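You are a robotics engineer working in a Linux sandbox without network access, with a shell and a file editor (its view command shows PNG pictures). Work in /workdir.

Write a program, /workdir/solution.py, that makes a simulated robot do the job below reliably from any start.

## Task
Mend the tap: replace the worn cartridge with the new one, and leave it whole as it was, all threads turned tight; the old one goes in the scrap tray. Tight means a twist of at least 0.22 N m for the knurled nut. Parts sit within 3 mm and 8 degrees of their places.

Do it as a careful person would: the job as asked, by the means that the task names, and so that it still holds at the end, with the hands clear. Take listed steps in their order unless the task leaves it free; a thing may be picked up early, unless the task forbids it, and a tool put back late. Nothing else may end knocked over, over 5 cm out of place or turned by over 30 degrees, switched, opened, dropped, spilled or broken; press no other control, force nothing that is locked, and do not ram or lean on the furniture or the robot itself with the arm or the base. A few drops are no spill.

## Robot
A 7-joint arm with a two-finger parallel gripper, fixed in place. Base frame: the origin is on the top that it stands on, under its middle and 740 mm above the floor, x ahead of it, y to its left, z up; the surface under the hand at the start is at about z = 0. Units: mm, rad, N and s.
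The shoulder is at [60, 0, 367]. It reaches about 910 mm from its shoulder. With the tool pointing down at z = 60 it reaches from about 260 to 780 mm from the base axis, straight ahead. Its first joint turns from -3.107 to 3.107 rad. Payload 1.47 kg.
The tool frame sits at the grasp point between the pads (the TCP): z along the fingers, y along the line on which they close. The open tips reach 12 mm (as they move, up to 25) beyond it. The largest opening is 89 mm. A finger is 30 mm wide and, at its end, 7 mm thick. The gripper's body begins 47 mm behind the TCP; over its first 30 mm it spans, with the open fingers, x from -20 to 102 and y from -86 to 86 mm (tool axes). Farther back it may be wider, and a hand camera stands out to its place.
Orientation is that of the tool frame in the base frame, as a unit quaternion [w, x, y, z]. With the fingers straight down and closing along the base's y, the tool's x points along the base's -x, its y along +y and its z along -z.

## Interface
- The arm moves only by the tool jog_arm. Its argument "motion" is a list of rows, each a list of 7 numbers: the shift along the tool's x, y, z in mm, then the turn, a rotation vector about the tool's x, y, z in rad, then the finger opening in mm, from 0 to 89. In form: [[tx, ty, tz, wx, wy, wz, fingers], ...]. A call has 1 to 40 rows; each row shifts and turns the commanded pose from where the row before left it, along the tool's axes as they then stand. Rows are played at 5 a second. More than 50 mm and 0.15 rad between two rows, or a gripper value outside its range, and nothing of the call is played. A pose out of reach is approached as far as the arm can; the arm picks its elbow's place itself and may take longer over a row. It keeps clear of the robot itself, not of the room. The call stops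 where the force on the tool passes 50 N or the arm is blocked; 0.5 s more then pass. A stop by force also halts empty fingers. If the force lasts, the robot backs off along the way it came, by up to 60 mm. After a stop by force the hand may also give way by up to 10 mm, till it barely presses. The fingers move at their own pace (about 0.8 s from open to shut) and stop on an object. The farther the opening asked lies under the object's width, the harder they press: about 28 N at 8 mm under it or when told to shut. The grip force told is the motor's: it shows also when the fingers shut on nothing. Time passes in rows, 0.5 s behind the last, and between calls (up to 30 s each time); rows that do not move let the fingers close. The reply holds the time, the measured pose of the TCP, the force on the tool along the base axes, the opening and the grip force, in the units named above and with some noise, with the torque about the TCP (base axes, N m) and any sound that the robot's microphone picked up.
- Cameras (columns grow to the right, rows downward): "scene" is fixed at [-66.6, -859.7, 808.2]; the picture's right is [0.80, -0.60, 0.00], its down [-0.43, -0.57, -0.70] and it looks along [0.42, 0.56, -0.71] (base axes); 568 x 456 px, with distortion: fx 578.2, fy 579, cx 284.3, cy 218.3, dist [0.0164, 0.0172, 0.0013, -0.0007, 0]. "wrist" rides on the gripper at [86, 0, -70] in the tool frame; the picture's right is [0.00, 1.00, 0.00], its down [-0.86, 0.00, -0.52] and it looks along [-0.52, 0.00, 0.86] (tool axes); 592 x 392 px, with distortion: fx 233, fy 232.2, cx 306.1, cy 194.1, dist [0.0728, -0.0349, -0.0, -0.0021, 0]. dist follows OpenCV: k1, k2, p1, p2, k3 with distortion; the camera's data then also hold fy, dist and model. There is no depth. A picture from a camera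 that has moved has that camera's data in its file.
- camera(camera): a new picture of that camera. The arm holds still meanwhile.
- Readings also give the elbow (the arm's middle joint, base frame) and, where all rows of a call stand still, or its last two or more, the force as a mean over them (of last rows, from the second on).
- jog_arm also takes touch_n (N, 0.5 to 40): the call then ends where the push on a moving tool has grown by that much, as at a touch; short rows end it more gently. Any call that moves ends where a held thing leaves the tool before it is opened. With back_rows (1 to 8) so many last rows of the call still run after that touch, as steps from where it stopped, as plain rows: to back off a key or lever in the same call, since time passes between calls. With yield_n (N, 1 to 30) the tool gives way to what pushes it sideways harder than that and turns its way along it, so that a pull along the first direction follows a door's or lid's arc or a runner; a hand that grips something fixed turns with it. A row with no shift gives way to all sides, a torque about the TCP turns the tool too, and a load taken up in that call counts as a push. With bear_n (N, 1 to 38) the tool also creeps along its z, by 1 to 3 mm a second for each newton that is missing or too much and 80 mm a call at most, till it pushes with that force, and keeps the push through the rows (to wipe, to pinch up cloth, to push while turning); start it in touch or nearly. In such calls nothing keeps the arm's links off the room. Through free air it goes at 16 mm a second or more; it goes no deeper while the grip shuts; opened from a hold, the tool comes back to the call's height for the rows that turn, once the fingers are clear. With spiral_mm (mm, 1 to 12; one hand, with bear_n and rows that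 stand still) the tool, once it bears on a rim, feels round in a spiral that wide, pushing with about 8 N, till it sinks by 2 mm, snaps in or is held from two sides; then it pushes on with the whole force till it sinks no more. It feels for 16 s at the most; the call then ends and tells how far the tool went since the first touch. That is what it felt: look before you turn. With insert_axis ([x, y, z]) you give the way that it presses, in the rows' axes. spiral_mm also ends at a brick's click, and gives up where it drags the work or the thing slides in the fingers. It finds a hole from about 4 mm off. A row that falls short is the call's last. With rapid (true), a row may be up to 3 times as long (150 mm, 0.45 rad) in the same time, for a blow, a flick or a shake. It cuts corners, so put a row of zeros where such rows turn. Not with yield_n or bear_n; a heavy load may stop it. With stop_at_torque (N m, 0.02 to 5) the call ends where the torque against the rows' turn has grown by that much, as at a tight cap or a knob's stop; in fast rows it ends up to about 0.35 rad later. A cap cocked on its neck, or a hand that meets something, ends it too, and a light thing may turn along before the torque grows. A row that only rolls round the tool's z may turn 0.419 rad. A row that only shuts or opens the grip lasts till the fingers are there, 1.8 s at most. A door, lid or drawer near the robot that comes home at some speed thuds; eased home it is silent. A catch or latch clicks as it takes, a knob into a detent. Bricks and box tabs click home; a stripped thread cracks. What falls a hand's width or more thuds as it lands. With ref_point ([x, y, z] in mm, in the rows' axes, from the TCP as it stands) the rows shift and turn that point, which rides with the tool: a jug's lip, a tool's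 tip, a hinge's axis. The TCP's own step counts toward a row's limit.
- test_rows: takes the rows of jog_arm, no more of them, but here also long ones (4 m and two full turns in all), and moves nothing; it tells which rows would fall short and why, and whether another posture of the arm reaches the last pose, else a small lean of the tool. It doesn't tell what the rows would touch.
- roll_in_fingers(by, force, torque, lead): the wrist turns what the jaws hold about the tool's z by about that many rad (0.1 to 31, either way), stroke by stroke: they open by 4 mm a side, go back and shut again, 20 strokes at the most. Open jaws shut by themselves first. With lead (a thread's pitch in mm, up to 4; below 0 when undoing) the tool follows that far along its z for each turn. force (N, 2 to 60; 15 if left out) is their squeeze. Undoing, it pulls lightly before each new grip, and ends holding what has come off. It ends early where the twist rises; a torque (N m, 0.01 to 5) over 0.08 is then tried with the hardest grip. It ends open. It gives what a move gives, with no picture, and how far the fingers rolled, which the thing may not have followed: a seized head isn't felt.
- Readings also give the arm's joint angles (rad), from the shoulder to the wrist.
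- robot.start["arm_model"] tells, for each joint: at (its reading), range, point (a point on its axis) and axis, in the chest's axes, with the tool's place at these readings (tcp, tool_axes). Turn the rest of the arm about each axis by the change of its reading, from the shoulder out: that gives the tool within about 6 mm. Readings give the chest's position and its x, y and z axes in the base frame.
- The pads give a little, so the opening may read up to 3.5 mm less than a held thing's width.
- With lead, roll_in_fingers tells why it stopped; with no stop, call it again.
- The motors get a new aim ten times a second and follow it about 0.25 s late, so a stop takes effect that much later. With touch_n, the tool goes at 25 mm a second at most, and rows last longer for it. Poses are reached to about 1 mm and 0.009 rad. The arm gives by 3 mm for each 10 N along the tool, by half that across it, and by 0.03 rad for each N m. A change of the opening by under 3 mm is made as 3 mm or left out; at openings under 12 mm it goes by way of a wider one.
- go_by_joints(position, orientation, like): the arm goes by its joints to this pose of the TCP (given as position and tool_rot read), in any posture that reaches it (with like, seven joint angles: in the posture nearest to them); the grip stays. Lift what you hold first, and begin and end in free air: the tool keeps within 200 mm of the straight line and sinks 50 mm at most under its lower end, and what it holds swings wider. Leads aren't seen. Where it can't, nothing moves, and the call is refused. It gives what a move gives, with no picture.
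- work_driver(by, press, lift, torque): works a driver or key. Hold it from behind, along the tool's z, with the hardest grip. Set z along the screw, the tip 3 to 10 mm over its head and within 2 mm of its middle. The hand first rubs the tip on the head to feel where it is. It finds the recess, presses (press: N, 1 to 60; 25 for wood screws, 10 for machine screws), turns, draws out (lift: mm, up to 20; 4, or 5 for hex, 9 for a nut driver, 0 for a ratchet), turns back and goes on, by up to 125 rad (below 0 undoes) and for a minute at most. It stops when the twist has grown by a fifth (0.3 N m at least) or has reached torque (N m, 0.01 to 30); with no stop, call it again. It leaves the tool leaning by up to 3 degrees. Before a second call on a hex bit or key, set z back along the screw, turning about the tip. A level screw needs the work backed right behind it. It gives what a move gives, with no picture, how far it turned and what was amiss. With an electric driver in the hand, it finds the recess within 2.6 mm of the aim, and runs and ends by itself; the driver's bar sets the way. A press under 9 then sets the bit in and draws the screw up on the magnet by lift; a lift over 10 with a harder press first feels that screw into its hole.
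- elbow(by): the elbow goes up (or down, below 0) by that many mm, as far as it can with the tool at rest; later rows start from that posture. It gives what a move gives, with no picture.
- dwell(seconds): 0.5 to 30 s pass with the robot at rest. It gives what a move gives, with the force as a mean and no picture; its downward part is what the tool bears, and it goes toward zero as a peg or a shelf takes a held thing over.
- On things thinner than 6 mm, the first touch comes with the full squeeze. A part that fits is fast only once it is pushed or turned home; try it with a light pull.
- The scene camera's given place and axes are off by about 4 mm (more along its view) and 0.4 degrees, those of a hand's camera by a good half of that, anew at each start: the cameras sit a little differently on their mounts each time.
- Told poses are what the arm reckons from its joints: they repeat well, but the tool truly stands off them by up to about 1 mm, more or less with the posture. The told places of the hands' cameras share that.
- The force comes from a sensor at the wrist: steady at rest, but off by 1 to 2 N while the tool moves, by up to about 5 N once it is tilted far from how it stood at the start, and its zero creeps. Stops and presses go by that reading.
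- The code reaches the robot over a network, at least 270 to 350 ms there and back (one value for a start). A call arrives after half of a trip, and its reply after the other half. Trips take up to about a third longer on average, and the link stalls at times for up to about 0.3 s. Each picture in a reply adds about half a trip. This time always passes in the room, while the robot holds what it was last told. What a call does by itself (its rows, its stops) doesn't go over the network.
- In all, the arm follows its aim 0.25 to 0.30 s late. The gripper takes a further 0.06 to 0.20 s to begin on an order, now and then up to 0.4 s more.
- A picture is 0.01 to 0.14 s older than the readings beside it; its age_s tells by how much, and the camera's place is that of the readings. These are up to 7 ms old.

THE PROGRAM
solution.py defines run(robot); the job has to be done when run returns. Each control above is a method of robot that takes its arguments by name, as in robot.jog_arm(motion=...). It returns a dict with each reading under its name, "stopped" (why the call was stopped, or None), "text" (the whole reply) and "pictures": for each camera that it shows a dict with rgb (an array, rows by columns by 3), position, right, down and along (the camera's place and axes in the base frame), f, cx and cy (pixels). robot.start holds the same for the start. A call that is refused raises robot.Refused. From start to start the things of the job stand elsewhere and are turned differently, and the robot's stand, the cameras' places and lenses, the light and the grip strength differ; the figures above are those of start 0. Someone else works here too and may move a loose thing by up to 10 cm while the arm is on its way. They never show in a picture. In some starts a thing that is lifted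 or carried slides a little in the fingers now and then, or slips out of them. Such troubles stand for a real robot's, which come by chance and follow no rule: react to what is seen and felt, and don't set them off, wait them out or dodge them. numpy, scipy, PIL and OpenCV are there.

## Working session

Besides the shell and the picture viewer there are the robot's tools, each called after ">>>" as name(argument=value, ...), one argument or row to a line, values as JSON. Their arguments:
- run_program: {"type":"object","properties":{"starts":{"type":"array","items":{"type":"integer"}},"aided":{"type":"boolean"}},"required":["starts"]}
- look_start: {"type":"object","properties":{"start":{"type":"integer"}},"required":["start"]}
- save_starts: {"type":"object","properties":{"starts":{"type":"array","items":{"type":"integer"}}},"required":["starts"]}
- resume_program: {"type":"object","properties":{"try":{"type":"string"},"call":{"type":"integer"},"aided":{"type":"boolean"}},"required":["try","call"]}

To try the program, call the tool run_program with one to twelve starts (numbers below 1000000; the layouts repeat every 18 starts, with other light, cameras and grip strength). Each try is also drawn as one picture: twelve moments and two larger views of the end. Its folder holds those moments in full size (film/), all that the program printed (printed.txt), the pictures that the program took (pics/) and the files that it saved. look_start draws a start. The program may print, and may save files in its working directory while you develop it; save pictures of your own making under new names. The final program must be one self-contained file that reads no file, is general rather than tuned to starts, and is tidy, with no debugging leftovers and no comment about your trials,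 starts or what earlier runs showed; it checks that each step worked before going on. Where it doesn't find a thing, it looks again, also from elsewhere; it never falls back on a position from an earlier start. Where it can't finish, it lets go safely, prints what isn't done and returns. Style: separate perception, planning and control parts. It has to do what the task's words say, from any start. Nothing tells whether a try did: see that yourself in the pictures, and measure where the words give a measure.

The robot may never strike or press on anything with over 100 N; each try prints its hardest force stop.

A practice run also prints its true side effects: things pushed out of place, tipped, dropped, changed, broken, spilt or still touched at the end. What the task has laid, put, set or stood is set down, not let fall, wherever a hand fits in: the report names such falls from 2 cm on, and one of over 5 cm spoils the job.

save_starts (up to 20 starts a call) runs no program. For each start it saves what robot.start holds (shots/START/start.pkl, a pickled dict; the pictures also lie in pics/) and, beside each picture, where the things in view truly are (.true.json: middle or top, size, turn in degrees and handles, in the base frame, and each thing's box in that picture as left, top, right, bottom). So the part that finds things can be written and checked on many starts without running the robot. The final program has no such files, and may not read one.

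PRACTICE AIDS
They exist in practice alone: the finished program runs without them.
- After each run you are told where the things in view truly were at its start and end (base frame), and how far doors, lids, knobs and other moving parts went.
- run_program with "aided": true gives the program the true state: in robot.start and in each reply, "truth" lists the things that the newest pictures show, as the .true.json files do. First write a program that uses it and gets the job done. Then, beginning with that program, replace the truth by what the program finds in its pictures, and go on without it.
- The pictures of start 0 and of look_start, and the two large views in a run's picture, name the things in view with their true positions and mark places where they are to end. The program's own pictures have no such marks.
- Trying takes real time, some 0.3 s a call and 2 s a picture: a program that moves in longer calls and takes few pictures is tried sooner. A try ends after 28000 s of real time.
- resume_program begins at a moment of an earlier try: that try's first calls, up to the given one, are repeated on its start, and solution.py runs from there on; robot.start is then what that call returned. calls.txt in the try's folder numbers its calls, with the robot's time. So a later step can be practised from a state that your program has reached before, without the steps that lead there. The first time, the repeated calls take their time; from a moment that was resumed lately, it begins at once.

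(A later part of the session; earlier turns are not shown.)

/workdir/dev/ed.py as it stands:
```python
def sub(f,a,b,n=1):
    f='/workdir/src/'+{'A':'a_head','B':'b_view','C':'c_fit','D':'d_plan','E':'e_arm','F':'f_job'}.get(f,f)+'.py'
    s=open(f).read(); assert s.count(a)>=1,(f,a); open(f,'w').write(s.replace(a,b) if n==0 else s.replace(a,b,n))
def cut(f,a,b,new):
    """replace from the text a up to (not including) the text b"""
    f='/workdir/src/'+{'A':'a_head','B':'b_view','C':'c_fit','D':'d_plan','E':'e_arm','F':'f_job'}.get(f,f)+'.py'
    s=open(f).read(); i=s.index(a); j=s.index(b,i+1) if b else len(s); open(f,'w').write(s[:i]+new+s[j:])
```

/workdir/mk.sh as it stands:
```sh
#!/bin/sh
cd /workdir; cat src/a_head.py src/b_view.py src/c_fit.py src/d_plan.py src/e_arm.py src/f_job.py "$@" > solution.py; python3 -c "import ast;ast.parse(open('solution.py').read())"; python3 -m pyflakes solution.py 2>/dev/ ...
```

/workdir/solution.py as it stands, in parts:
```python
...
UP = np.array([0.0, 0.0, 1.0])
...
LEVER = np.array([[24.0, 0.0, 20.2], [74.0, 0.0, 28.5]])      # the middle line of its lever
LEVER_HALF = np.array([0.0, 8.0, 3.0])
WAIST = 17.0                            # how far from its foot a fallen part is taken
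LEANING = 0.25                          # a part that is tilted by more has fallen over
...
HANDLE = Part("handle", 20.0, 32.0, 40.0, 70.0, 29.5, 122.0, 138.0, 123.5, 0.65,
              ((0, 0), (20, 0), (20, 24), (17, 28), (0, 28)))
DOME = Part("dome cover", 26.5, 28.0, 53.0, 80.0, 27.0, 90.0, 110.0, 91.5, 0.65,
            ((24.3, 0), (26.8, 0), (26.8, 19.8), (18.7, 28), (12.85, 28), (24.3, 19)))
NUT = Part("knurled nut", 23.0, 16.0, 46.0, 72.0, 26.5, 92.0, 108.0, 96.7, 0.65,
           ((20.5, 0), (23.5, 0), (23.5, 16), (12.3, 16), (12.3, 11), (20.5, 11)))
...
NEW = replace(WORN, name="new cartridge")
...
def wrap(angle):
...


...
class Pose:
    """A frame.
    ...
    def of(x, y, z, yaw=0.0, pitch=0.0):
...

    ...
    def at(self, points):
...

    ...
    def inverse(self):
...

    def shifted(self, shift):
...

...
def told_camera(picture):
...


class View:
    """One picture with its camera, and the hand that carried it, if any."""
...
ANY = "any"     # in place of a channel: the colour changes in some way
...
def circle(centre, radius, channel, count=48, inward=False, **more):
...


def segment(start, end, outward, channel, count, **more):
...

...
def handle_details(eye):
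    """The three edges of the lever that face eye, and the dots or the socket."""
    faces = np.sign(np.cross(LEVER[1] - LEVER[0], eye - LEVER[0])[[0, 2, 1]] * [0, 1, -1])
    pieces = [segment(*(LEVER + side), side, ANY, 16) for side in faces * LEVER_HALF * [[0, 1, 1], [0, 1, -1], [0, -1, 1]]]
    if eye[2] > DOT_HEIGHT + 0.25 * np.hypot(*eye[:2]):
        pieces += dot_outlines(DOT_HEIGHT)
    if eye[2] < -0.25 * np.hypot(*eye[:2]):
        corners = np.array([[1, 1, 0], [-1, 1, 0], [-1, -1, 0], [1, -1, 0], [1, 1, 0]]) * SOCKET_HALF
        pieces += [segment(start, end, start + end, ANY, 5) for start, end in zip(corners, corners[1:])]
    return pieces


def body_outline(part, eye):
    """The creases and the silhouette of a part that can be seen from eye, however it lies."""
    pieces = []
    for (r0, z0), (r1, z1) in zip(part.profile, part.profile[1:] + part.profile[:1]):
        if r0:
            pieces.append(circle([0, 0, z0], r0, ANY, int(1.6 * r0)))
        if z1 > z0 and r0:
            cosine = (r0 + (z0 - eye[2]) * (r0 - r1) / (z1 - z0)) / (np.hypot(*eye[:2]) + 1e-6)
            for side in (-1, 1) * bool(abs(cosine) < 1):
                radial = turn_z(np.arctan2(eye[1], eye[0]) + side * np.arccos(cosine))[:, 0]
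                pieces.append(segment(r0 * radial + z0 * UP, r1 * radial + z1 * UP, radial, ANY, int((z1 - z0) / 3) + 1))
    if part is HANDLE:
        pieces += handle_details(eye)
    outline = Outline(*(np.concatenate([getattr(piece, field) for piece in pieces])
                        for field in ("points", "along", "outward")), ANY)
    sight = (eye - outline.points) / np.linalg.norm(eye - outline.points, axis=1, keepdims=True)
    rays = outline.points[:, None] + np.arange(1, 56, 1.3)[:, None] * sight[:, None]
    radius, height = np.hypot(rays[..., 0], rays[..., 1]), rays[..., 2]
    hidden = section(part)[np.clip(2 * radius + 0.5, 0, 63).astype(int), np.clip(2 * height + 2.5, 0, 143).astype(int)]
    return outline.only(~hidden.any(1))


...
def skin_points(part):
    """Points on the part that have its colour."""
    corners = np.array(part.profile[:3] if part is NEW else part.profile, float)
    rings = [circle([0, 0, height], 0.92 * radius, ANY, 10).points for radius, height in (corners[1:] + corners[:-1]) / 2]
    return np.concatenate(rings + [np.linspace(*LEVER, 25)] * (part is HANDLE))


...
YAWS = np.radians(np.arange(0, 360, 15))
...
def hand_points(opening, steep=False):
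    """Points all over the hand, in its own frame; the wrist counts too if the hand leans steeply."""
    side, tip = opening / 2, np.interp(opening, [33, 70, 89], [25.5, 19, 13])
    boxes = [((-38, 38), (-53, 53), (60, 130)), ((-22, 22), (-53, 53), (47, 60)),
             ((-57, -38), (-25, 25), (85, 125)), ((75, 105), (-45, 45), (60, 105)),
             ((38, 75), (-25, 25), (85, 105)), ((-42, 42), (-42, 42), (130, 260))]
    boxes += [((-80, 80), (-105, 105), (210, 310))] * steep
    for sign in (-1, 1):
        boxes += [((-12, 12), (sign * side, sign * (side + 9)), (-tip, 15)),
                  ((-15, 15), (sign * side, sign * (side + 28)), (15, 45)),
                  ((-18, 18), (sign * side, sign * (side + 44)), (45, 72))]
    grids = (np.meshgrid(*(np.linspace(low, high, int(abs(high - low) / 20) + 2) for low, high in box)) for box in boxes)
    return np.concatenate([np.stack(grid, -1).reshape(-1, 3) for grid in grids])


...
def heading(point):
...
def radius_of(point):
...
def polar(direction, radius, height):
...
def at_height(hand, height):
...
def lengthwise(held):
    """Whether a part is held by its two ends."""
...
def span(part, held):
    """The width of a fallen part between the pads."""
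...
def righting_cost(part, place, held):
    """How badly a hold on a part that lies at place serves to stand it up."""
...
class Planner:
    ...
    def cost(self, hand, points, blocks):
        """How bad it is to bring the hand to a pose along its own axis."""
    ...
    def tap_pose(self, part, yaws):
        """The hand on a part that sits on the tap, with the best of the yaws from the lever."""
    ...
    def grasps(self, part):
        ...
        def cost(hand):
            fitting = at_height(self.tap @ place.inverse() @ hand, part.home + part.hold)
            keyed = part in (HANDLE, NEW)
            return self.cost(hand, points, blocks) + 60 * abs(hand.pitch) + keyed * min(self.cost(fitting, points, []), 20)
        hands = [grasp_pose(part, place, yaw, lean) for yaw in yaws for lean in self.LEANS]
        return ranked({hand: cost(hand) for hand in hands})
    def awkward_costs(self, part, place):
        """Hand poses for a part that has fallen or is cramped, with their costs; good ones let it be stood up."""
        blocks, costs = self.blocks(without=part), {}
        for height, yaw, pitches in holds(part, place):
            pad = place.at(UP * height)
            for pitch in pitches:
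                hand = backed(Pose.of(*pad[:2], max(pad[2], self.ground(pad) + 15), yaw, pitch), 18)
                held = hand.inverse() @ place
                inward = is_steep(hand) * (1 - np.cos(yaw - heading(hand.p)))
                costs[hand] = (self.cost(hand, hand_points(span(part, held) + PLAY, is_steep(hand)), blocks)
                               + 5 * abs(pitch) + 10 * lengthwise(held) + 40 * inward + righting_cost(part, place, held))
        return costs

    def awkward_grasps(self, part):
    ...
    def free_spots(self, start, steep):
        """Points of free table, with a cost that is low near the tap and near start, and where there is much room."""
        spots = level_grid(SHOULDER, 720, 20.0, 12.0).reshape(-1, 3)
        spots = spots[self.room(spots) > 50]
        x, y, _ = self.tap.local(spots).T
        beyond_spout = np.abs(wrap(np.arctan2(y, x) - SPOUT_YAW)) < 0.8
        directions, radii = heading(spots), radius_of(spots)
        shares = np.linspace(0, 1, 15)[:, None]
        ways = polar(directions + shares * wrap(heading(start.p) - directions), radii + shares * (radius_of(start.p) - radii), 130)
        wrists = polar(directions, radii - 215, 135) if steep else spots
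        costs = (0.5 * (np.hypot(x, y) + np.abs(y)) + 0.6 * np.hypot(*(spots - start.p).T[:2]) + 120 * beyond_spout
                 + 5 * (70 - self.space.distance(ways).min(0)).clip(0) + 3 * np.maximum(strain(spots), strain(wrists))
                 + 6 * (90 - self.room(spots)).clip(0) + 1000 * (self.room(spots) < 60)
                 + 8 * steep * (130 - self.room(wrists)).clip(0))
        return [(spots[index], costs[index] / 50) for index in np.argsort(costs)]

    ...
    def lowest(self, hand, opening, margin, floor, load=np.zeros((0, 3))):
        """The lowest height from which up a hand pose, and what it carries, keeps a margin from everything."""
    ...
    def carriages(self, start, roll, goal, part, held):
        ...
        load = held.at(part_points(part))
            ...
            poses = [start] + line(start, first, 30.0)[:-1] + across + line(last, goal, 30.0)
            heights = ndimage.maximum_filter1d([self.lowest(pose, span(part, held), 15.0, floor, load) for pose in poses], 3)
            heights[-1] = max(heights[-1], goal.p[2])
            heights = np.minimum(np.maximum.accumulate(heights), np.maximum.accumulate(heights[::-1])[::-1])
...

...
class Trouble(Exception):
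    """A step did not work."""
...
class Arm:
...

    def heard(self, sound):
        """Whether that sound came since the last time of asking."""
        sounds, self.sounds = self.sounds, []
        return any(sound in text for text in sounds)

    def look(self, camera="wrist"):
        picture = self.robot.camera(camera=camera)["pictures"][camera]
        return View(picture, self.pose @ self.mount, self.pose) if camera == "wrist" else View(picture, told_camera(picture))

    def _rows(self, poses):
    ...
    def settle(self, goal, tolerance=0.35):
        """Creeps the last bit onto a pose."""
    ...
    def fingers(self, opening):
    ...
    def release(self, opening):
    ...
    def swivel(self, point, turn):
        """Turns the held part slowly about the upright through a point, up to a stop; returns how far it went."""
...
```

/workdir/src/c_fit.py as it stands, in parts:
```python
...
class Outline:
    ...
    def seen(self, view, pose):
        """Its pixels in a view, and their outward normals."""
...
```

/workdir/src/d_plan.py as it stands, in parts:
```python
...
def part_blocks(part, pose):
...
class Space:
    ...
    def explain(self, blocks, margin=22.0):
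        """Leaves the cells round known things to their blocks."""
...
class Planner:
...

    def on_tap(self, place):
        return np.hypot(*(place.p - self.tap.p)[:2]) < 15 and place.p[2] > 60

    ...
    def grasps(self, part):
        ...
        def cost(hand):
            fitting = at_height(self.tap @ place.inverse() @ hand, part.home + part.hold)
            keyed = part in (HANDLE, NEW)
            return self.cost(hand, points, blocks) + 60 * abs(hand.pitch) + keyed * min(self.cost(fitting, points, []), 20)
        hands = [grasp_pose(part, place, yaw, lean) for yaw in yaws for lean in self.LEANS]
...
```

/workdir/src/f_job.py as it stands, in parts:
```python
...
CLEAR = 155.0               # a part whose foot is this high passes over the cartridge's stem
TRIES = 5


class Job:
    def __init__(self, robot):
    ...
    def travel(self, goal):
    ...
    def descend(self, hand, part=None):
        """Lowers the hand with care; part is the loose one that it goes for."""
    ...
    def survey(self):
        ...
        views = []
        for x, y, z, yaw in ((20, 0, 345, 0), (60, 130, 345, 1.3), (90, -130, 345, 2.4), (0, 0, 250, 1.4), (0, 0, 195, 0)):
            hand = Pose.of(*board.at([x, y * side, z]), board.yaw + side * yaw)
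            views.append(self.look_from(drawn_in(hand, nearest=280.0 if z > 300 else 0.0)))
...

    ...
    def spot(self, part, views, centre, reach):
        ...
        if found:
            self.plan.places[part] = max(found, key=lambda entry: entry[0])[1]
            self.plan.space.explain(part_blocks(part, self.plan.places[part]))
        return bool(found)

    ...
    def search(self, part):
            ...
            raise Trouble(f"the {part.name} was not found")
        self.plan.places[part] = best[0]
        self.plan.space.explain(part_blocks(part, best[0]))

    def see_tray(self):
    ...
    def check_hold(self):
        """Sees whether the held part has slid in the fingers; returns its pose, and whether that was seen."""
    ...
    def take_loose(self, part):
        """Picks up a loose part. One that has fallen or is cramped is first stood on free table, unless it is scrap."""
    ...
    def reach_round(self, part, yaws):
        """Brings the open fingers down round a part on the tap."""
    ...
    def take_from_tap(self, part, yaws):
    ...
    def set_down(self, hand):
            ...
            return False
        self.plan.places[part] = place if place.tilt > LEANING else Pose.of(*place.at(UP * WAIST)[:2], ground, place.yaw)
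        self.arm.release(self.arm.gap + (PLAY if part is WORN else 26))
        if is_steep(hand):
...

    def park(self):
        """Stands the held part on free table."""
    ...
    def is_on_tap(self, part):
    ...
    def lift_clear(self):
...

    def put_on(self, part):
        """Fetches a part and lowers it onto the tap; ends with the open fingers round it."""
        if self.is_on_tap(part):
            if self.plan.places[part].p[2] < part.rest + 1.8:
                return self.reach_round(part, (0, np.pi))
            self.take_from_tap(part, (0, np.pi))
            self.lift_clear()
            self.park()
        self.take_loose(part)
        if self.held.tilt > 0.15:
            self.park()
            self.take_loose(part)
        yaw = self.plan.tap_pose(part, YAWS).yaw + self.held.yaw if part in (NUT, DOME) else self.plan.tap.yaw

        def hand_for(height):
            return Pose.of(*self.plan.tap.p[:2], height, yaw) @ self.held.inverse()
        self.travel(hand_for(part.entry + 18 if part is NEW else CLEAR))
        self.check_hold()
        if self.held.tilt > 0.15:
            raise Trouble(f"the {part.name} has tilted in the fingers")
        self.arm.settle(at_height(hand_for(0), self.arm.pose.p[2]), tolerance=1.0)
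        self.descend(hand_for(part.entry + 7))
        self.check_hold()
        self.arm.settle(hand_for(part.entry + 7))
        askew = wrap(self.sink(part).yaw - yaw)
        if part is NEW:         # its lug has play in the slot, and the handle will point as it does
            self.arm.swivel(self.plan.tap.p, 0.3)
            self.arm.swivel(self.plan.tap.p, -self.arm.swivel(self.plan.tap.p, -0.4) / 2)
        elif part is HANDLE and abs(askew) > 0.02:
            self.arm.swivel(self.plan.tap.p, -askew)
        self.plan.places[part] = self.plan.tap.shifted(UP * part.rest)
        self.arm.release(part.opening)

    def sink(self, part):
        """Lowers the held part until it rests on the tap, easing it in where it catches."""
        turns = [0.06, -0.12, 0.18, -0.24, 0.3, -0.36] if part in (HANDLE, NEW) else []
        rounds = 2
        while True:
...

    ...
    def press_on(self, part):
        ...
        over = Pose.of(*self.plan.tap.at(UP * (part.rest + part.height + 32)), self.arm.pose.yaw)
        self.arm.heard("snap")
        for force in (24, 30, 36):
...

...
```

```bash
cd /workdir; cp -r src /tmp/src_053; cat > /tmp/e.py <<'EOF'
exec(open('/workdir/dev/ed.py').read())
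sub('E','''    def heard(self, sound):
        """Whether that sound came since the last time of asking."""
        sounds, self.sounds = self.sounds, []
        return any(sound in text for text in sounds)
''','''    def heard_snap(self):
        """Whether a part has snapped home since the last time of asking, and has not popped off again."""
        sounds, self.sounds = " ".join(self.sounds), []
        return sounds.rfind("snap") > sounds.rfind("pop")
''')
sub('F','self.arm.heard("snap")','self.arm.heard_snap()',0)
sub('E','''        return View(picture, self.pose @ self.mount, self.pose) if camera == "wrist" else View(picture, told_camera(picture))
''','''        if camera == "wrist":
            return View(picture, self.pose @ self.mount, self.pose)
        return View(picture, told_camera(picture))
''')
sub('C','''    pieces = [segment(*(LEVER + side), side, ANY, 16) for side in faces * LEVER_HALF * [[0, 1, 1], [0, 1, -1], [0, -1, 1]]]
''','''    sides = faces * LEVER_HALF * [[0, 1, 1], [0, 1, -1], [0, -1, 1]]
    pieces = [segment(*(LEVER + side), side, ANY, 16) for side in sides]
''')
sub('C','''                pieces.append(segment(r0 * radial + z0 * UP, r1 * radial + z1 * UP, radial, ANY, int((z1 - z0) / 3) + 1))
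''','''                ends = r0 * radial + z0 * UP, r1 * radial + z1 * UP
                pieces.append(segment(*ends, radial, ANY, int((z1 - z0) / 3) + 1))
''')
sub('C','''    rings = [circle([0, 0, height], 0.92 * radius, ANY, 10).points for radius, height in (corners[1:] + corners[:-1]) / 2]
''','''    middles = (corners[1:] + corners[:-1]) / 2
    rings = [circle([0, 0, height], 0.92 * radius, ANY, 10).points for radius, height in middles]
''')
sub('D','''    grids = (np.meshgrid(*(np.linspace(low, high, int(abs(high - low) / 20) + 2) for low, high in box)) for box in boxes)
    return np.concatenate([np.stack(grid, -1).reshape(-1, 3) for grid in grids])
''','''    ticks = ([np.linspace(low, high, int(abs(high - low) / 20) + 2) for low, high in box] for box in boxes)
    return np.concatenate([np.stack(np.meshgrid(*axes), -1).reshape(-1, 3) for axes in ticks])
''')
sub('D','''            return self.cost(hand, points, blocks) + 60 * abs(hand.pitch) + keyed * min(self.cost(fitting, points, []), 20)
''','''            return (self.cost(hand, points, blocks) + 60 * abs(hand.pitch)
                    + keyed * min(self.cost(fitting, points, []), 20))
''')
sub('D','''                               + 5 * abs(pitch) + 10 * lengthwise(held) + 40 * inward + righting_cost(part, place, held))
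''','''                               + 5 * abs(pitch) + 10 * lengthwise(held) + 40 * inward
                               + righting_cost(part, place, held))
''')
sub('D','''        ways = polar(directions + shares * wrap(heading(start.p) - directions), radii + shares * (radius_of(start.p) - radii), 130)
''','''        ways = polar(directions + shares * wrap(heading(start.p) - directions),
                     radii + shares * (radius_of(start.p) - radii), 130)
''')
sub('D','''            heights = ndimage.maximum_filter1d([self.lowest(pose, span(part, held), 15.0, floor, load) for pose in poses], 3)
''','''            heights = [self.lowest(pose, span(part, held), 15.0, floor, load) for pose in poses]
            heights = ndimage.maximum_filter1d(heights, 3)
''')
sub('F','''        for x, y, z, yaw in ((20, 0, 345, 0), (60, 130, 345, 1.3), (90, -130, 345, 2.4), (0, 0, 250, 1.4), (0, 0, 195, 0)):
''','''        for x, y, z, yaw in SURVEY:
''')
sub('F','''TRIES = 5
''','''TRIES = 5
# The hand's place and yaw over the board for the first views.
SURVEY = ((20, 0, 345, 0), (60, 130, 345, 1.3), (90, -130, 345, 2.4), (0, 0, 250, 1.4), (0, 0, 195, 0))
''')
sub('F','''        self.plan.places[part] = place if place.tilt > LEANING else Pose.of(*place.at(UP * WAIST)[:2], ground, place.yaw)
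''','''        standing = Pose.of(*place.at(UP * WAIST)[:2], ground, place.yaw)
        self.plan.places[part] = place if place.tilt > LEANING else standing
''')
cut('F','''    def put_on(self, part):''','''    def sink(self, part):''','''    def put_on(self, part):
        """Brings a part to rest on the tap; ends with the open fingers round it."""
        if self.is_on_tap(part):
            if self.plan.places[part].p[2] < part.rest + 1.8:
                return self.reach_round(part, (0, np.pi))
            self.take_from_tap(part, (0, np.pi))
            self.lift_clear()
            self.park()
        self.take_loose(part)
        if self.held.tilt > 0.15:
            self.park()
            self.take_loose(part)
        yaw = self.plan.tap_pose(part, YAWS).yaw + self.held.yaw if part in (NUT, DOME) else self.plan.tap.yaw
        self.bring_over_tap(part, yaw)
        askew = wrap(self.sink(part).yaw - yaw)
        if part is NEW:         # its lug has play in the slot, and the handle will point as it does
            self.arm.swivel(self.plan.tap.p, 0.3)
            self.arm.swivel(self.plan.tap.p, -self.arm.swivel(self.plan.tap.p, -0.4) / 2)
        elif part is HANDLE and abs(askew) > 0.02:
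            self.arm.swivel(self.plan.tap.p, -askew)
        self.plan.places[part] = self.plan.tap.shifted(UP * part.rest)
        self.arm.release(part.opening)

    def bring_over_tap(self, part, yaw):
        """Carries the held part to just over its seat, and makes up for any slide in the fingers."""
        def hand_for(height):
            return Pose.of(*self.plan.tap.p[:2], height, yaw) @ self.held.inverse()
        self.travel(hand_for(part.entry + 18 if part is NEW else CLEAR))
        self.check_hold()
        if self.held.tilt > 0.15:
            raise Trouble(f"the {part.name} has tilted in the fingers")
        self.arm.settle(at_height(hand_for(0), self.arm.pose.p[2]), tolerance=1.0)
        self.descend(hand_for(part.entry + 7))
        self.check_hold()
        self.arm.settle(hand_for(part.entry + 7))

''')
EOF
python3 /tmp/e.py; ./mk.sh; awk 'length>120{print FILENAME":"FNR": "length}' solution.py; grep -n "def sink" -B4 src/f_job.py; diff <(cat /tmp/src_053/f_job.py) src/f_job.py | head -80; ./mk.sh dev/hook.py
```

```text
475-        self.descend(hand_for(part.entry + 7))
476-        self.check_hold()
477-        self.arm.settle(hand_for(part.entry + 7))
478-
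479:    def sink(self, part):
10a11,12
> # The hand's place and yaw over the board for the first views.
> SURVEY = ((20, 0, 345, 0), (60, 130, 345, 1.3), (90, -130, 345, 2.4), (0, 0, 250, 1.4), (0, 0, 195, 0))
85c87
<         for x, y, z, yaw in ((20, 0, 345, 0), (60, 130, 345, 1.3), (90, -130, 345, 2.4), (0, 0, 250, 1.4), (0, 0, 195, 0)):
---
>         for x, y, z, yaw in SURVEY:
308c310,311
<         self.plan.places[part] = place if place.tilt > LEANING else Pose.of(*place.at(UP * WAIST)[:2], ground, place.yaw)
---
>         standing = Pose.of(*place.at(UP * WAIST)[:2], ground, place.yaw)
>         self.plan.places[part] = place if place.tilt > LEANING else standing
441c444
<         """Fetches a part and lowers it onto the tap; ends with the open fingers round it."""
---
>         """Brings a part to rest on the tap; ends with the open fingers round it."""
452a456,464
>         self.bring_over_tap(part, yaw)
>         askew = wrap(self.sink(part).yaw - yaw)
>         if part is NEW:         # its lug has play in the slot, and the handle will point as it does
>             self.arm.swivel(self.plan.tap.p, 0.3)
>             self.arm.swivel(self.plan.tap.p, -self.arm.swivel(self.plan.tap.p, -0.4) / 2)
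>         elif part is HANDLE and abs(askew) > 0.02:
>             self.arm.swivel(self.plan.tap.p, -askew)
>         self.plan.places[part] = self.plan.tap.shifted(UP * part.rest)
>         self.arm.release(part.opening)
453a466,467
>     def bring_over_tap(self, part, yaw):
>         """Carries the held part to just over its seat, and makes up for any slide in the fingers."""
464,471d477
<         askew = wrap(self.sink(part).yaw - yaw)
<         if part is NEW:         # its lug has play in the slot, and the handle will point as it does
<             self.arm.swivel(self.plan.tap.p, 0.3)
<             self.arm.swivel(self.plan.tap.p, -self.arm.swivel(self.plan.tap.p, -0.4) / 2)
<         elif part is HANDLE and abs(askew) > 0.02:
<             self.arm.swivel(self.plan.tap.p, -askew)
<         self.plan.places[part] = self.plan.tap.shifted(UP * part.rest)
<         self.arm.release(part.opening)
526c532
<         self.arm.heard("snap")
---
>         self.arm.heard_snap()
533c539
<             snapped = self.arm.heard("snap")
---
>             snapped = self.arm.heard_snap()
```

>>> run_program(
  starts=[258,259,260,261,262,263,264,265,266,267,268,269],
  aided=true,
)

```text
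start 258: the program ran to its end; ended at 1217 s after 405 calls; force stops 0; side effects: none; picture: runs/054_start258/film.png
truly, at the start (base frame, mm): new cartridge middle [405.0, -6.0, 33.0], turned -123.0 degrees; dome cover middle [325.0, 200.0, 104.0], turned -90.0 degrees; tap handle middle [298.0, 200.0, 138.0], turned -90.0 degrees; scrap top [290.0, 452.0, 4.0], turned -51.0 degrees; tap leaflet middle [486.0, 315.0, 133.0], turned -89.0 degrees; scrap tray middle [290.0, 452.0, 13.0], turned -51.0 degrees
truly, at the end (base frame, mm): dome cover middle [325.0, 200.0, 104.0], turned 45.0 degrees; tap handle middle [298.0, 200.0, 138.0], turned -90.0 degrees; worn cartridge middle [274.0, 451.0, 37.0], turned -91.0 degrees; scrap top [290.0, 452.0, 4.0], turned -51.0 degrees; tap leaflet middle [486.0, 315.0, 133.0], turned -89.0 degrees; scrap tray middle [290.0, 452.0, 13.0], turned -51.0 degrees
truly, parts that move: tool box lid turns from 0 (shut) to 105 (open) degrees: -0 at the start, -0 to -0 on the way, -0 at the end
Mishap: the handle slipped out of the fingers.
Mishap: the new cartridge slipped out of the fingers.
The tap is mended.
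t 1216.9 looks 101 cpu 178

start 259: the program ran to its end; ended at 722 s after 253 calls; force stops 0; side effects: none; picture: runs/054_start259/film.png
truly, at the start (base frame, mm): new cartridge middle [425.0, 54.0, 33.0], turned 172.0 degrees; dome cover middle [442.0, -18.0, 104.0], turned -135.0 degrees; tap handle middle [423.0, 2.0, 138.0], turned -135.0 degrees; scrap top [545.0, 247.0, 4.0], turned -134.0 degrees; scrap tray middle [545.0, 247.0, 13.0], turned -134.0 degrees
truly, at the end (base frame, mm): dome cover middle [442.0, -18.0, 104.0], turned -105.0 degrees; tap handle middle [423.0, 2.0, 138.0], turned -136.0 degrees; worn cartridge middle [549.0, 262.0, 37.0], turned -132.0 degrees; scrap top [545.0, 247.0, 4.0], turned -134.0 degrees; tap leaflet middle [749.0, 41.0, 133.0], turned -137.0 degrees; scrap tray middle [545.0, 247.0, 13.0], turned -134.0 degrees
The tap is mended.
t 721.5 looks 56 cpu 71

start 260: the program ran to its end; ended at 752 s after 251 calls; force stops 0; side effects: none; picture: runs/054_start260/film.png
truly, at the start (base frame, mm): new cartridge middle [706.0, 92.0, 33.0], turned -73.0 degrees; dome cover middle [550.0, 275.0, 104.0], turned 0.0 degrees; tap handle middle [550.0, 248.0, 138.0], turned 0.0 degrees; scrap top [297.0, 328.0, 4.0], turned 9.0 degrees; scrap tray middle [297.0, 328.0, 13.0], turned 9.0 degrees; tap leaflet middle [404.0, 532.0, 133.0], turned 2.0 degrees
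truly, at the end (base frame, mm): dome cover middle [550.0, 275.0, 104.0], turned 30.0 degrees; tap handle middle [549.0, 248.0, 138.0], turned -1.0 degrees; worn cartridge middle [277.0, 321.0, 37.0], turned -114.0 degrees; scrap top [297.0, 328.0, 4.0], turned 9.0 degrees; tap leaflet middle [404.0, 532.0, 133.0], turned 2.0 degrees; scrap tray middle [297.0, 328.0, 13.0], turned 9.0 degrees
The tap is mended.
t 752.2 looks 55 cpu 78

start 261: the program ran to its end; ended at 814 s after 276 calls; force stops 0; side effects: none; picture: runs/054_start261/film.png
truly, at the start (base frame, mm): new cartridge middle [377.0, -91.0, 33.0], turned -75.0 degrees; dome cover middle [301.0, -18.0, 104.0], turned -135.0 degrees; tap handle middle [281.0, 2.0, 138.0], turned -135.0 degrees; scrap top [382.0, 246.0, 4.0], turned -147.0 degrees; scrap tray middle [382.0, 246.0, 13.0], turned -147.0 degrees; tap leaflet middle [636.0, 108.0, 133.0], turned -130.0 degrees
truly, at the end (base frame, mm): dome cover middle [301.0, -18.0, 104.0], turned 65.0 degrees; tap handle middle [282.0, 2.0, 138.0], turned -136.0 degrees; worn cartridge middle [380.0, 241.0, 37.0], turned -131.0 degrees; scrap top [382.0, 246.0, 4.0], turned -147.0 degrees; scrap tray middle [382.0, 246.0, 13.0], turned -147.0 degrees; tap leaflet middle [636.0, 108.0, 133.0], turned -130.0 degrees
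truly, parts that move: tool box lid turns from 0 (shut) to 105 (open) degrees: -0 at the start, -0 to -0 on the way, -0 at the end
Mishap: the dome cover was not where the fingers reached for it.
The tap is mended.
t 813.9 looks 65 cpu 86

start 262: the program ran to its end; ended at 724 s after 242 calls; force stops 0; side effects: none; picture: runs/054_start262/film.png
truly, at the start (base frame, mm): new cartridge middle [433.0, 123.0, 33.0], turned 1.0 degrees; dome cover middle [442.0, -18.0, 104.0], turned -135.0 degrees; tap handle middle [423.0, 2.0, 138.0], turned -135.0 degrees; scrap top [618.0, 232.0, 4.0], turned -154.0 degrees; tap leaflet middle [761.0, 31.0, 133.0], turned -137.0 degrees
truly, at the end (base frame, mm): dome cover middle [442.0, -18.0, 104.0], turned -165.0 degrees; tap handle middle [423.0, 2.0, 138.0], turned -135.0 degrees; worn cartridge middle [619.0, 245.0, 37.0], turned -47.0 degrees; scrap top [618.0, 232.0, 4.0], turned -154.0 degrees; tap leaflet middle [761.0, 31.0, 133.0], turned -137.0 degrees; scrap tray middle [618.0, 232.0, 13.0], turned -154.0 degrees
truly, parts that move: tool box lid turns from 0 (shut) to 105 (open) degrees: -0 at the start, -0 to -0 on the way, -0 at the end
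The tap is mended.
t 723.5 looks 55 cpu 70

start 263: the program ran to its end; ended at 918 s after 322 calls; force stops 0; side effects: none; picture: runs/054_start263/film.png
truly, at the start (base frame, mm): new cartridge middle [578.0, -9.0, 33.0], turned 134.0 degrees; dome cover middle [583.0, 195.0, 104.0], turned -135.0 degrees; tap handle middle [564.0, 214.0, 138.0], turned -135.0 degrees; scrap top [632.0, 419.0, 4.0], turned -146.0 degrees; tool box lid middle [459.0, -317.0, 167.0], turned to -0.0 degrees (shut 0.0, open 105.0); tool box middle [460.0, -318.0, 62.0], turned -135.0 degrees
truly, at the end (base frame, mm): dome cover middle [583.0, 195.0, 104.0], turned -150.0 degrees; tap handle middle [564.0, 214.0, 138.0], turned -134.0 degrees; worn cartridge middle [601.0, 403.0, 37.0], turned -115.0 degrees; scrap top [632.0, 419.0, 4.0], turned -146.0 degrees; scrap tray middle [632.0, 419.0, 13.0], turned -146.0 degrees; tap leaflet middle [983.0, 259.0, 133.0], turned -144.0 degrees
truly, parts that move: tool box lid turns from 0 (shut) to 105 (open) degrees: -0 at the start, -0 to -0 on the way, -0 at the end
The tap is mended.
t 917.4 looks 85 cpu 102

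start 264: the program ran to its end; ended at 801 s after 264 calls; force stops 0; side effects: none; picture: runs/054_start264/film.png
truly, at the start (base frame, mm): new cartridge middle [153.0, -348.0, 33.0], turned 54.0 degrees; dome cover middle [200.0, -225.0, 104.0], turned 180.0 degrees; tap handle middle [200.0, -198.0, 138.0], turned 180.0 degrees; scrap top [511.0, -171.0, 4.0], turned 147.0 degrees
truly, at the end (base frame, mm): dome cover middle [200.0, -225.0, 104.0], turned 150.0 degrees; tap handle middle [200.0, -198.0, 138.0], turned -179.0 degrees; worn cartridge middle [509.0, -171.0, 37.0], turned -2.0 degrees; scrap top [511.0, -171.0, 4.0], turned 147.0 degrees; tap leaflet middle [437.0, -421.0, 133.0], turned -169.0 degrees; scrap tray middle [511.0, -171.0, 13.0], turned 147.0 degrees
truly, parts that move: tool box lid turns from 0 (shut) to 105 (open) degrees: -0 at the start, -0 to -0 on the way, -0 at the end
The tap is mended.
t 801.0 looks 62 cpu 80

start 265: the program ran to its end; ended at 773 s after 266 calls; force stops 0; side effects: none; picture: runs/054_start265/film.png
truly, at the start (base frame, mm): new cartridge middle [350.0, 50.0, 33.0], turned 148.0 degrees; dome cover middle [407.0, -53.0, 104.0], turned -135.0 degrees; tap handle middle [387.0, -34.0, 138.0], turned -135.0 degrees; scrap top [557.0, 192.0, 4.0], turned -121.0 degrees; scrap tray middle [557.0, 192.0, 13.0], turned -121.0 degrees
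truly, at the end (base frame, mm): dome cover middle [407.0, -53.0, 104.0], turned 150.0 degrees; tap handle middle [388.0, -33.0, 138.0], turned -136.0 degrees; worn cartridge middle [548.0, 176.0, 37.0], turned -64.0 degrees; scrap top [557.0, 192.0, 4.0], turned -121.0 degrees; tap leaflet middle [672.0, -69.0, 133.0], turned -120.0 degrees; scrap tray middle [557.0, 192.0, 13.0], turned -121.0 degrees
The tap is mended.
t 773.2 looks 60 cpu 82

start 266: the program ran to its end; ended at 732 s after 242 calls; force stops 0; side effects: none; picture: runs/054_start266/film.png
truly, at the start (base frame, mm): new cartridge middle [278.0, -158.0, 33.0], turned 60.0 degrees; dome cover middle [442.0, -18.0, 104.0], turned -135.0 degrees; tap handle middle [423.0, 2.0, 138.0], turned -135.0 degrees; scrap top [680.0, 165.0, 4.0], turned -119.0 degrees
truly, at the end (base frame, mm): dome cover middle [442.0, -18.0, 104.0], turned -165.0 degrees; tap handle middle [423.0, 2.0, 138.0], turned -136.0 degrees; worn cartridge middle [650.0, 173.0, 37.0], turned 15.0 degrees; scrap top [679.0, 166.0, 4.0], turned -119.0 degrees; scrap tray middle [679.0, 166.0, 13.0], turned -119.0 degrees; tap leaflet middle [794.0, -3.0, 133.0], turned -131.0 degrees
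truly, parts that move: tool box lid turns from 0 (shut) to 105 (open) degrees: -0 at the start, -0 to -0 on the way, -0 at the end
The tap is mended.
t 731.5 looks 55 cpu 71

start 267: the program ran to its end; ended at 836 s after 308 calls; force stops 0; side effects: none; picture: runs/054_start267/film.png
truly, at the start (base frame, mm): new cartridge middle [177.0, 298.0, 33.0], turned 72.0 degrees; dome cover middle [325.0, 500.0, 104.0], turned -90.0 degrees; tap handle middle [298.0, 500.0, 138.0], turned -90.0 degrees; scrap top [219.0, 761.0, 4.0], turned -90.0 degrees
truly, at the end (base frame, mm): dome cover middle [325.0, 500.0, 104.0], turned -105.0 degrees; tap handle middle [298.0, 500.0, 138.0], turned -92.0 degrees; worn cartridge middle [221.0, 737.0, 37.0], turned -92.0 degrees; scrap top [219.0, 761.0, 4.0], turned -90.0 degrees; scrap tray middle [219.0, 761.0, 13.0], turned -90.0 degrees; tap leaflet middle [528.0, 814.0, 133.0], turned -74.0 degrees
Mishap: the knurled nut slipped out of the fingers.
The tap is mended.
t 835.9 looks 71 cpu 80

start 268: the program ran to its end; ended at 792 s after 273 calls; force stops 0; side effects: none; picture: runs/054_start268/film.png
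truly, at the start (base frame, mm): new cartridge middle [210.0, -112.0, 33.0], turned -170.0 degrees; dome cover middle [442.0, -18.0, 104.0], turned -135.0 degrees; tap handle middle [423.0, 2.0, 138.0], turned -135.0 degrees; scrap top [657.0, 234.0, 4.0], turned -133.0 degrees; tool box lid middle [317.0, -530.0, 167.0], turned to -0.0 degrees (shut 0.0, open 105.0)
truly, at the end (base frame, mm): dome cover middle [442.0, -18.0, 104.0], turned 149.0 degrees; tap handle middle [423.0, 2.0, 138.0], turned -136.0 degrees; worn cartridge middle [656.0, 239.0, 37.0], turned 17.0 degrees; scrap top [657.0, 234.0, 4.0], turned -133.0 degrees; tap leaflet middle [728.0, -12.0, 133.0], turned -124.0 degrees; scrap tray middle [657.0, 234.0, 13.0], turned -133.0 degrees
truly, parts that move: tool box lid turns from 0 (shut) to 105 (open) degrees: -0 at the start, -0 to -0 on the way, -0 at the end
Mishap: the knurled nut slipped out of the fingers.
The tap is mended.
t 791.9 looks 59 cpu 75

start 269: the program ran to its end; ended at 747 s after 252 calls; force stops 0; side effects: none; picture: runs/054_start269/film.png
truly, at the start (base frame, mm): new cartridge middle [267.0, -130.0, 33.0], turned -71.0 degrees; dome cover middle [407.0, 88.0, 104.0], turned -135.0 degrees; tap handle middle [387.0, 108.0, 138.0], turned -135.0 degrees; scrap top [534.0, 368.0, 4.0], turned -140.0 degrees
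truly, at the end (base frame, mm): dome cover middle [407.0, 88.0, 104.0], turned -165.0 degrees; tap handle middle [387.0, 108.0, 138.0], turned -135.0 degrees; worn cartridge middle [534.0, 362.0, 37.0], turned -170.0 degrees; scrap top [534.0, 368.0, 4.0], turned -140.0 degrees; tap leaflet middle [742.0, 127.0, 133.0], turned -133.0 degrees; scrap tray middle [534.0, 368.0, 13.0], turned -140.0 degrees
truly, parts that move: tool box lid turns from 0 (shut) to 105 (open) degrees: -0 at the start, -0 to -0 on the way, -0 at the end
The tap is mended.
t 747.3 looks 57 cpu 76
```

```bash
cd /workdir; grep -n "RAISED" -B14 -A26 runs/054_start261/log.txt | cut -c1-200 | head -80; grep -n "search" -B8 -A40 runs/054_start263/log.txt | cut -c1-220 | head -120
```

```text
196-    height_on_tap t=610 knurled nut
197-      | #42 fit knurled nut sup 0.35 moved [-0.   0.   0.6] tilt 0.0 err [-0.9  0.2  0.6] 144deg tilt 0
198-      -> np.float64(0.5950950163440893)
199-  press_on t=612 dome cover
200-    put_on t=612 dome cover
201-      take_loose t=612 dome cover
202-        take_standing t=612 dome cover
203-          choose t=612 
204-            -> [ 400.1 -179.7   27. ] y105 p-0 r-2.3
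205-          travel t=616 [ 400.1 -179.7  150. ] y105 p-0 r-2.3
206-          | #43 fit dome cover sup 0.93 moved [0.3 0.1 0. ] tilt 0.0 err [ 0.3 -0.5 -0. ] 0deg tilt 0
207-          | #44 fit dome cover sup 0.90 moved [-0.2  0.1  0. ] tilt 0.0 err [ 0.4 -0.3  0. ] 0deg tilt 0
208-          | #45 fit dome cover sup 0.17 moved [ 1.4 -0.4  0. ] tilt 0.0 err [-85.   52.6   0.2] -5deg tilt 0
209-          note_grip t=631 dome cover [ 400.2 -179.5    0. ] y-165 p0 r2.4
210:            RAISED Missed the dome cover was not where the fingers reached for it
211:          RAISED Missed the dome cover was not where the fingers reached for it
212:        RAISED Missed the dome cover was not where the fingers reached for it
213:      RAISED Missed the dome cover was not where the fingers reached for it
214:    RAISED Missed the dome cover was not where the fingers reached for it
215-PRINT Mishap: the dome cover was not where the fingers reached for it.
216-  recover t=634 
217-    search t=638 dome cover
218-      travel t=640 [ 400.2 -179.5  200. ] y-28 p-0 r0.0
219-      | #46 find dome cover (200, 0.0) sup 0.92 [430.2 -84.7  -0. ] err [ 0.5 -0.5 -0. ] 160deg tilt 0
220-      inspect t=645 dome cover 
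221-        travel t=645 [418.  -93.4 110. ] y-145 p-0 r2.3
222-        travel t=652 [424.6 -98.6 110. ] y-112 p-0 r1.7
223-        travel t=655 [422.9 -71.5 272. ] y119 p-0 r-2.3
224-        | #47 body dome cover [430.2 -84.7  -0. ] sup 0.40 tilt 1 TRUE (0, array([-0.5, -0.4, -0.2]))
225-  press_on t=666 dome cover
226-    put_on t=666 dome cover
227-      take_loose t=666 dome cover
228-        take_standing t=666 dome cover
229-          choose t=666 
230-            -> [429.3 -84.5  27. ] y-135 p-0 r2.1
231-          travel t=674 [429.3 -84.5 150. ] y-135 p-0 r2.1
232-          | #50 fit dome cover sup 0.85 moved [0.1 0.1 0. ] tilt 0.0 err [ 0.7 -0.1  0. ] 160deg tilt 0
233-          | #51 fit dome cover sup 0.83 moved [0.4 0.1 0. ] tilt 0.0 err [0.4 0.1 0. ] 160deg tilt 0
234-          | #52 fit dome cover sup 0.82 moved [-0.1 -0.1 -0. ] tilt 0.0 err [0.5 0.1 0. ] 160deg tilt 0
235-          note_grip t=693 dome cover [429.7 -84.5   0. ] y0 p-0 r-0.2
236-            | #53 fit dome cover sup 0.88 moved [0.1 0.  0. ] tilt 0.0 err [ 0.5 -0.1 -0. ] 160deg tilt 0
237-            | #53 fit dome cover sup 0.82 moved [-0.6 -0.5  0.7] tilt 0.0 err [ 1.2 -0.1  0.7] 160deg tilt 0
238-            held [ -0.5  -0.1 -26.5] y135 p0 r0.8 gap 52.8
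239-          -> True
240-      bring_over_tap t=700 dome cover np.float64(2.3609408434390464)
105-    see_tray t=326
106-      -> [628. 416.   0.] y34 p-0 r0.0
107-    set_down t=326 [603.  402.1  66.3] y34 p-0 r0.0
108-      | stop: stopped in row 18: TOUCH [602.7 402.   66.3] [-0.3 -0.2  0.5] 23.7
109-      | stop: stopped in row 4: TOUCH [602.9 402.2  66.3] [ 0.  -0.2  0.7] 23.7
110-      check_hold t=335
111-        | #19 slide worn cartridge sup 0.27 moved [ 0.6 -0.1  0.5] tilt 1.9 err [ 3.4 -0.9  2.6] -1deg tilt 0
112-      -> True
113:    search t=339 worn cartridge
114-      travel t=341 [602.6 401.7 200. ] y37 p-0 r0.0
115-      | #20 find worn cartridge (200, 0.0) sup 0.31 [695.8 260.5   0. ] err [  -8.8 -169.6   -3.3] -155deg tilt 0
116-      | #20 strays [[599.0, 398.0]] TRUE [601.0, 403.0, 37.0]
117-      inspect t=343 worn cartridge 
118-        travel t=343 [597.2 382.8 110. ] y-95 p-0 r2.3
119-        travel t=350 [610.6 406.6 110. ] y36 p-0 r0.0
120-        travel t=356 [583.9 400.8 110. ] y168 p-0 r-2.3
121-        | #21 body worn cartridge [598.6 397.7   0. ] sup 0.32 tilt 0 TRUE (0, array([ 1. , -1.5,  0.6]))
122-  fit_cartridge t=363
123-    put_on t=363 new cartridge
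124-      take_loose t=363 new cartridge
125:        search t=363 new cartridge
126-          travel t=368 [583.1 193.7 290. ] y20 p-0 r0.0
127-          | #24 find new cartridge (290, 0.0) sup 0.79 [574.5 -12.   -0.1] err [-3. -1. -0.] -44deg tilt 0
128-          inspect t=375 new cartridge 
129-            travel t=375 [564.2 -22.9 265.9] y-133 p-0 r2.3
130-            travel t=382 [589.5 -12.3 169.9] y-1 p-0 r0.0
131-            travel t=389 [572.5   2.9 169.9] y98 p-0 r-1.7
132-            | #25 body new cartridge [574.5 -12.   -0.1] sup 0.23 tilt 1 TRUE (0, array([-1.8, -1.4,  0.5]))
133-          | #27 strays [] TRUE [578.0, -9.0, 33.0]
134-          travel t=394 [349.7 173.8 290. ] y31 p-0 r0.0
135-          | #28 find new cartridge (290, 0.0) sup 0.17 [567.7  -1.9  -0. ] err [-3.8 11.7  0. ] -44deg tilt 0
136-          | #28 strays [] TRUE [578.0, -9.0, 33.0]
137-          travel t=403 [599.1 421.8 290. ] y38 p-0 r0.0
138-            raise_elbow t=403
139-          | #29 find new cartridge (290, 0.0) sup 0.00 None 
140-          | #29 strays [] TRUE [578.0, -9.0, 33.0]
141-          travel t=409 [704.3 230.6 290. ] y20 p-0 r0.0
142-          | #30 find new cartridge (290, 0.0) sup 0.00 None 
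143-          | #30 strays [] TRUE [578.0, -9.0, 33.0]
144-          travel t=413 [511.2 -18.  290. ] y-2 p-0 r0.0
145-          | #31 find new cartridge (290, 0.0) sup 0.76 [575.4 -10.6   0. ] err [-1.5 -0.7  0. ] -44deg tilt 0
146-          | #31 strays [] TRUE [578.0, -9.0, 33.0]
147-          travel t=417 [351.  428.3 290. ] y56 p-0 r0.0
148-          | #32 find new cartridge (290, 0.0) sup 0.00 None 
149-          | #32 strays [] TRUE [578.0, -9.0, 33.0]
150-          travel t=423 [583.1 193.7 290. ] y-106 p-0 r2.2
151-          | #33 find new cartridge (290, 0.0) sup 0.00 None 
152-          | #33 strays [] TRUE [578.0, -9.0, 33.0]
153-          travel t=430 [349.7 173.8 290. ] y-95 p-0 r2.2
154-          | #34 find new cartridge (290, 0.0) sup 0.00 None 
155-          | #34 strays [] TRUE [578.0, -9.0, 33.0]
156-          travel t=434 [599.1 421.8 290. ] y-88 p-0 r2.2
157-          | #35 find new cartridge (290, 0.0) sup 0.00 None 
158-          | #35 strays [] TRUE [578.0, -9.0, 33.0]
159-          travel t=438 [704.3 230.6 290. ] y-106 p-0 r2.2
160-          | #36 find new cartridge (290, 0.0) sup 0.00 None 
161-          | #36 strays [] TRUE [578.0, -9.0, 33.0]
162-          travel t=442 [511.2 -18.  290. ] y-128 p-0 r2.2
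163-          | #37 find new cartridge (290, 0.0) sup 0.69 [577.   -8.6  -0. ] err [-1.1 -0.9 -0. ] -44deg tilt 0
164-          | #37 strays [] TRUE [578.0, -9.0, 33.0]
165-          travel t=446 [351.  428.3 290. ] y-70 p-0 r2.2
```

```bash
cd /workdir; cat > /tmp/e.py <<'EOF'
exec(open('/workdir/dev/ed.py').read())
sub('D','''    def on_tap(self, place):''','''    def note(self, part, place, before=None):
        """Notes where a loose part was seen. The dome shows no turn, so it keeps the one that it had before."""
        if part is DOME and before is not None and place.tilt < LEANING:
            place = Pose.of(*place.p, before.yaw)
        self.places[part] = place
        self.space.explain(part_blocks(part, place))

    def on_tap(self, place):''')
sub('D','''            keyed = part in (HANDLE, NEW)
''','''            keyed = part in (HANDLE, DOME, NEW)
''')
sub('F','''            self.plan.places[part] = max(found, key=lambda entry: entry[0])[1]
            self.plan.space.explain(part_blocks(part, self.plan.places[part]))
''','''            self.plan.note(part, max(found, key=lambda entry: entry[0])[1], self.plan.places.get(part))
''')
sub('F','''        self.plan.places[part] = best[0]
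        self.plan.space.explain(part_blocks(part, best[0]))
''','''        self.plan.note(part, best[0], last)
''')
sub('F','''self.held.yaw if part in (NUT, DOME) else self.plan.tap.yaw''','''self.held.yaw if part is NUT else self.plan.tap.yaw''')
EOF
python3 /tmp/e.py; ./mk.sh dev/hook.py; grep -n "RAISED" -A45 runs/054_start258/log.txt | grep -v "RAISED" | cut -c1-200 | head -150
```

```text
38-PRINT Mishap: the handle slipped out of the fingers.
39-  recover t=61 
40-    fallen_onto_tap t=66 handle [180.9 300.3  71.1] y-180 p0 r-2.0
41-    search t=66 handle
42-      travel t=67 [180.9 300.3 200. ] y68 p-0 r0.0
43-      | #8 find handle (200, 0.0) sup 0.71 [210.9 298.4   0. ] err [-0.4  1.2 -0. ] -1deg tilt 0
44-      inspect t=72 handle 
45-        travel t=72 [196.4 294.5 110. ] y-165 p-0 r-2.3
46-        travel t=78 [217.6 311.8 110. ] y63 p-0 r0.0
47-        travel t=85 [216.3 284.4 110. ] y-69 p-0 r2.3
48-        | #9 body handle [210.9 298.4   0. ] sup 0.44 tilt 0 TRUE (0, array([26.3,  4.4, -0.4]))
49-  pull_off t=91 handle
50-  pull_off t=91 dome cover
51-    take_from_tap t=91 dome cover 
52-      reach_round t=91 dome cover 
53-        travel t=104 [325.2 199.8 172. ] y-90 p-0 r2.2
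54-      note_grip t=113 dome cover [325.2 200.5  90. ] y-180 p-0 r-2.5
55-        | #12 fit dome cover sup 0.70 moved [-0.2 -0.   0. ] tilt 0.0 err [-0.5 -0.1  0. ] 0deg tilt 0
56-        | #12 fit dome cover sup 0.76 moved [-0.2 -0.3  0.4] tilt 0.1 err [-0.1 -0.1  0.4] 0deg tilt 0
57-        held [ -0.7   0.1 -26.6] y-90 p0 r-1.6 gap 52.4
58-    | #12 fit dome cover sup 0.70 moved [-0.2 -0.   0. ] tilt 0.0 err [-0.5 -0.1  0. ] 0deg tilt 0
59-    | heard: pop
60-    lift_clear t=120
61-    park t=123
62-      choose t=123 
63-        -> [140.2 399.6  26.7] y-60 p-0 r2.4
64-      travel t=123 [140.2 399.6  68.7] y-60 p-0 r2.4
65-        | way 0,0,182 0,0,210 0,0,237 0,0,264 22,0,264 34,0,243 45,0,222 53,0,198 60,0,174 68,0,150 79,0,132 90,0,114 91,-7,93 91,-13,72 93,-27,66 96,-40,54 99,-54,48 103,-68,48 107,-81,48 113,-95,
66-      spot t=139 handle   120
67-        | #13 find handle (120, 0.0) sup 0.00 None 
68-        | #13 find handle (120, 4.0) sup 0.00 None 
69-        | #13 find handle (120, 21.4) sup 0.00 None 
70-        -> False
71-      set_down t=139 [140.2 399.6  26.7] y-60 p-0 r2.4
72-        | stop: stopped in row 17: TOUCH [140.1 399.2  26.3] [-0.2  0.1  0.4] 52.4
73-        | stop: stopped in row 3: TOUCH [140.1 399.4  26.3] [-0.3  0.3  0.4] 52.4
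74-        check_hold t=148
75-          | #14 slide dome cover sup 0.85 moved [-0.1 -0.  -0.2] tilt 0.3 err [-0.6  0.3 -0.1] 0deg tilt 0
76-        -> True
77-  unscrew t=152
78-    reach_round t=152 knurled nut 
79-      travel t=153 [325.1 200.5 173.5] y-180 p-0 r-2.5
80-    | stop: it has come off its thread and is still held [326.  200.6 129.3] [-0.5  0.4 -0.5] 45.9
81-    | #15 fit knurled nut sup 0.56 moved [-0.  -0.  -0.9] tilt 0.0 err [-0.2 -0.5 -0.1] 170deg tilt 1
82-    note_grip t=290 knurled nut [325.1 200.5 101.9] y-180 p0 r-2.5
--
204-PRINT Mishap: the new cartridge slipped out of the fingers.
205-  recover t=503 
206-    fallen_onto_tap t=507 new cartridge [351.1  79.4 188.8] y129 p0 r-2.0
207-    search t=507 new cartridge
208-      travel t=509 [351.1  79.4 200. ] y15 p-0 r0.0
209-        raise_elbow t=509
210-      | #38 find new cartridge (200, 0.0) sup 0.12 [347.1  -8.2   0. ] err [ 3.7  8.6 18. ] 89deg tilt 90
211-      | #38 strays [[347.0, -5.0]] TRUE [346.0, -19.0, 15.0]
212-      inspect t=516 new cartridge 
213-        travel t=516 [337.3   6.7 158. ] y131 p-0 r-2.3
214-        travel t=523 [353.4   9.  110. ] y65 p-0 r-1.1
215-        travel t=528 [336.9 -15.6 110. ] y-133 p-0 r2.3
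216-        | #39 body new cartridge [347.1  -4.6   0. ] sup 0.53 tilt 90 TRUE (90, array([1.2, 0.5, 1.4]))
217-  fit_cartridge t=536
218-    put_on t=536 new cartridge
219-      take_loose t=536 new cartridge
220-        take_awkward t=536 new cartridge
221-          choose t=536 
222-            -> [347.  -11.5  32. ] y-88 p30 r1.5
223-          travel t=542 [348.8 -76.1 144.8] y-88 p30 r1.3
224-            ROLL 0.539 [116.2, -27.1, 658.0]
225-        park t=562
226-          choose t=562 
227-            -> [213.6 605.3  26.1] y67 p-60 r0.2
228-          travel t=562 [213.6 605.3  68.1] y67 p-60 r0.2
229-            | way -20,219,56 -26,212,56 -33,205,68 -38,197,92 -41,193,110 -44,189,128 -50,181,140 -55,173,152 -60,164,158 -65,155,164 -67,150,185 -69,145,206 -74,136,236 -78,126,260 -81,116,272 -8
230-          spot t=588 worn cartridge   120
231-            | #42 find worn cartridge (120, 0.0) sup 0.00 None 
232-            | #42 find worn cartridge (120, 4.0) sup 0.00 None 
233-            | #42 find worn cartridge (120, 21.4) sup 0.00 None 
234-            -> False
235-          set_down t=588 [213.6 605.3  26.1] y67 p-60 r0.2
236-            | stop: stopped in row 16: TOUCH [213.8 605.6  26.2] [0.2 0.3 0.8] 32.8
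237-            | stop: stopped in row 3: TOUCH [214.4 605.5  26.2] [-0.2  0.4  1.1] 32.8
238-            check_hold t=596
239-            -> True
240-        search t=605 new cartridge
241-          travel t=607 [220.7 620.2 200. ] y75 p-0 r0.0
242-          | #43 find new cartridge (200, 0.0) sup 0.81 [220.1 620.1   0. ] err [-0.4  0.5  0. ] -29deg tilt 0
243-          inspect t=609 new cartridge 
244-            travel t=609 [228.4 607.6 110. ] y-56 p-0 r2.3
245-            travel t=616 [215.3 634.3 110. ] y108 p-0 r-0.6
246-            travel t=623 [206.8 613.2 110. ] y-153 p-0 r-2.3
247-            | #44 body new cartridge [220.1 620.1   0. ] sup 0.41 tilt 1 TRUE (0, array([-1.4, -0.8, -0.1]))
248-        see_lug t=628
```

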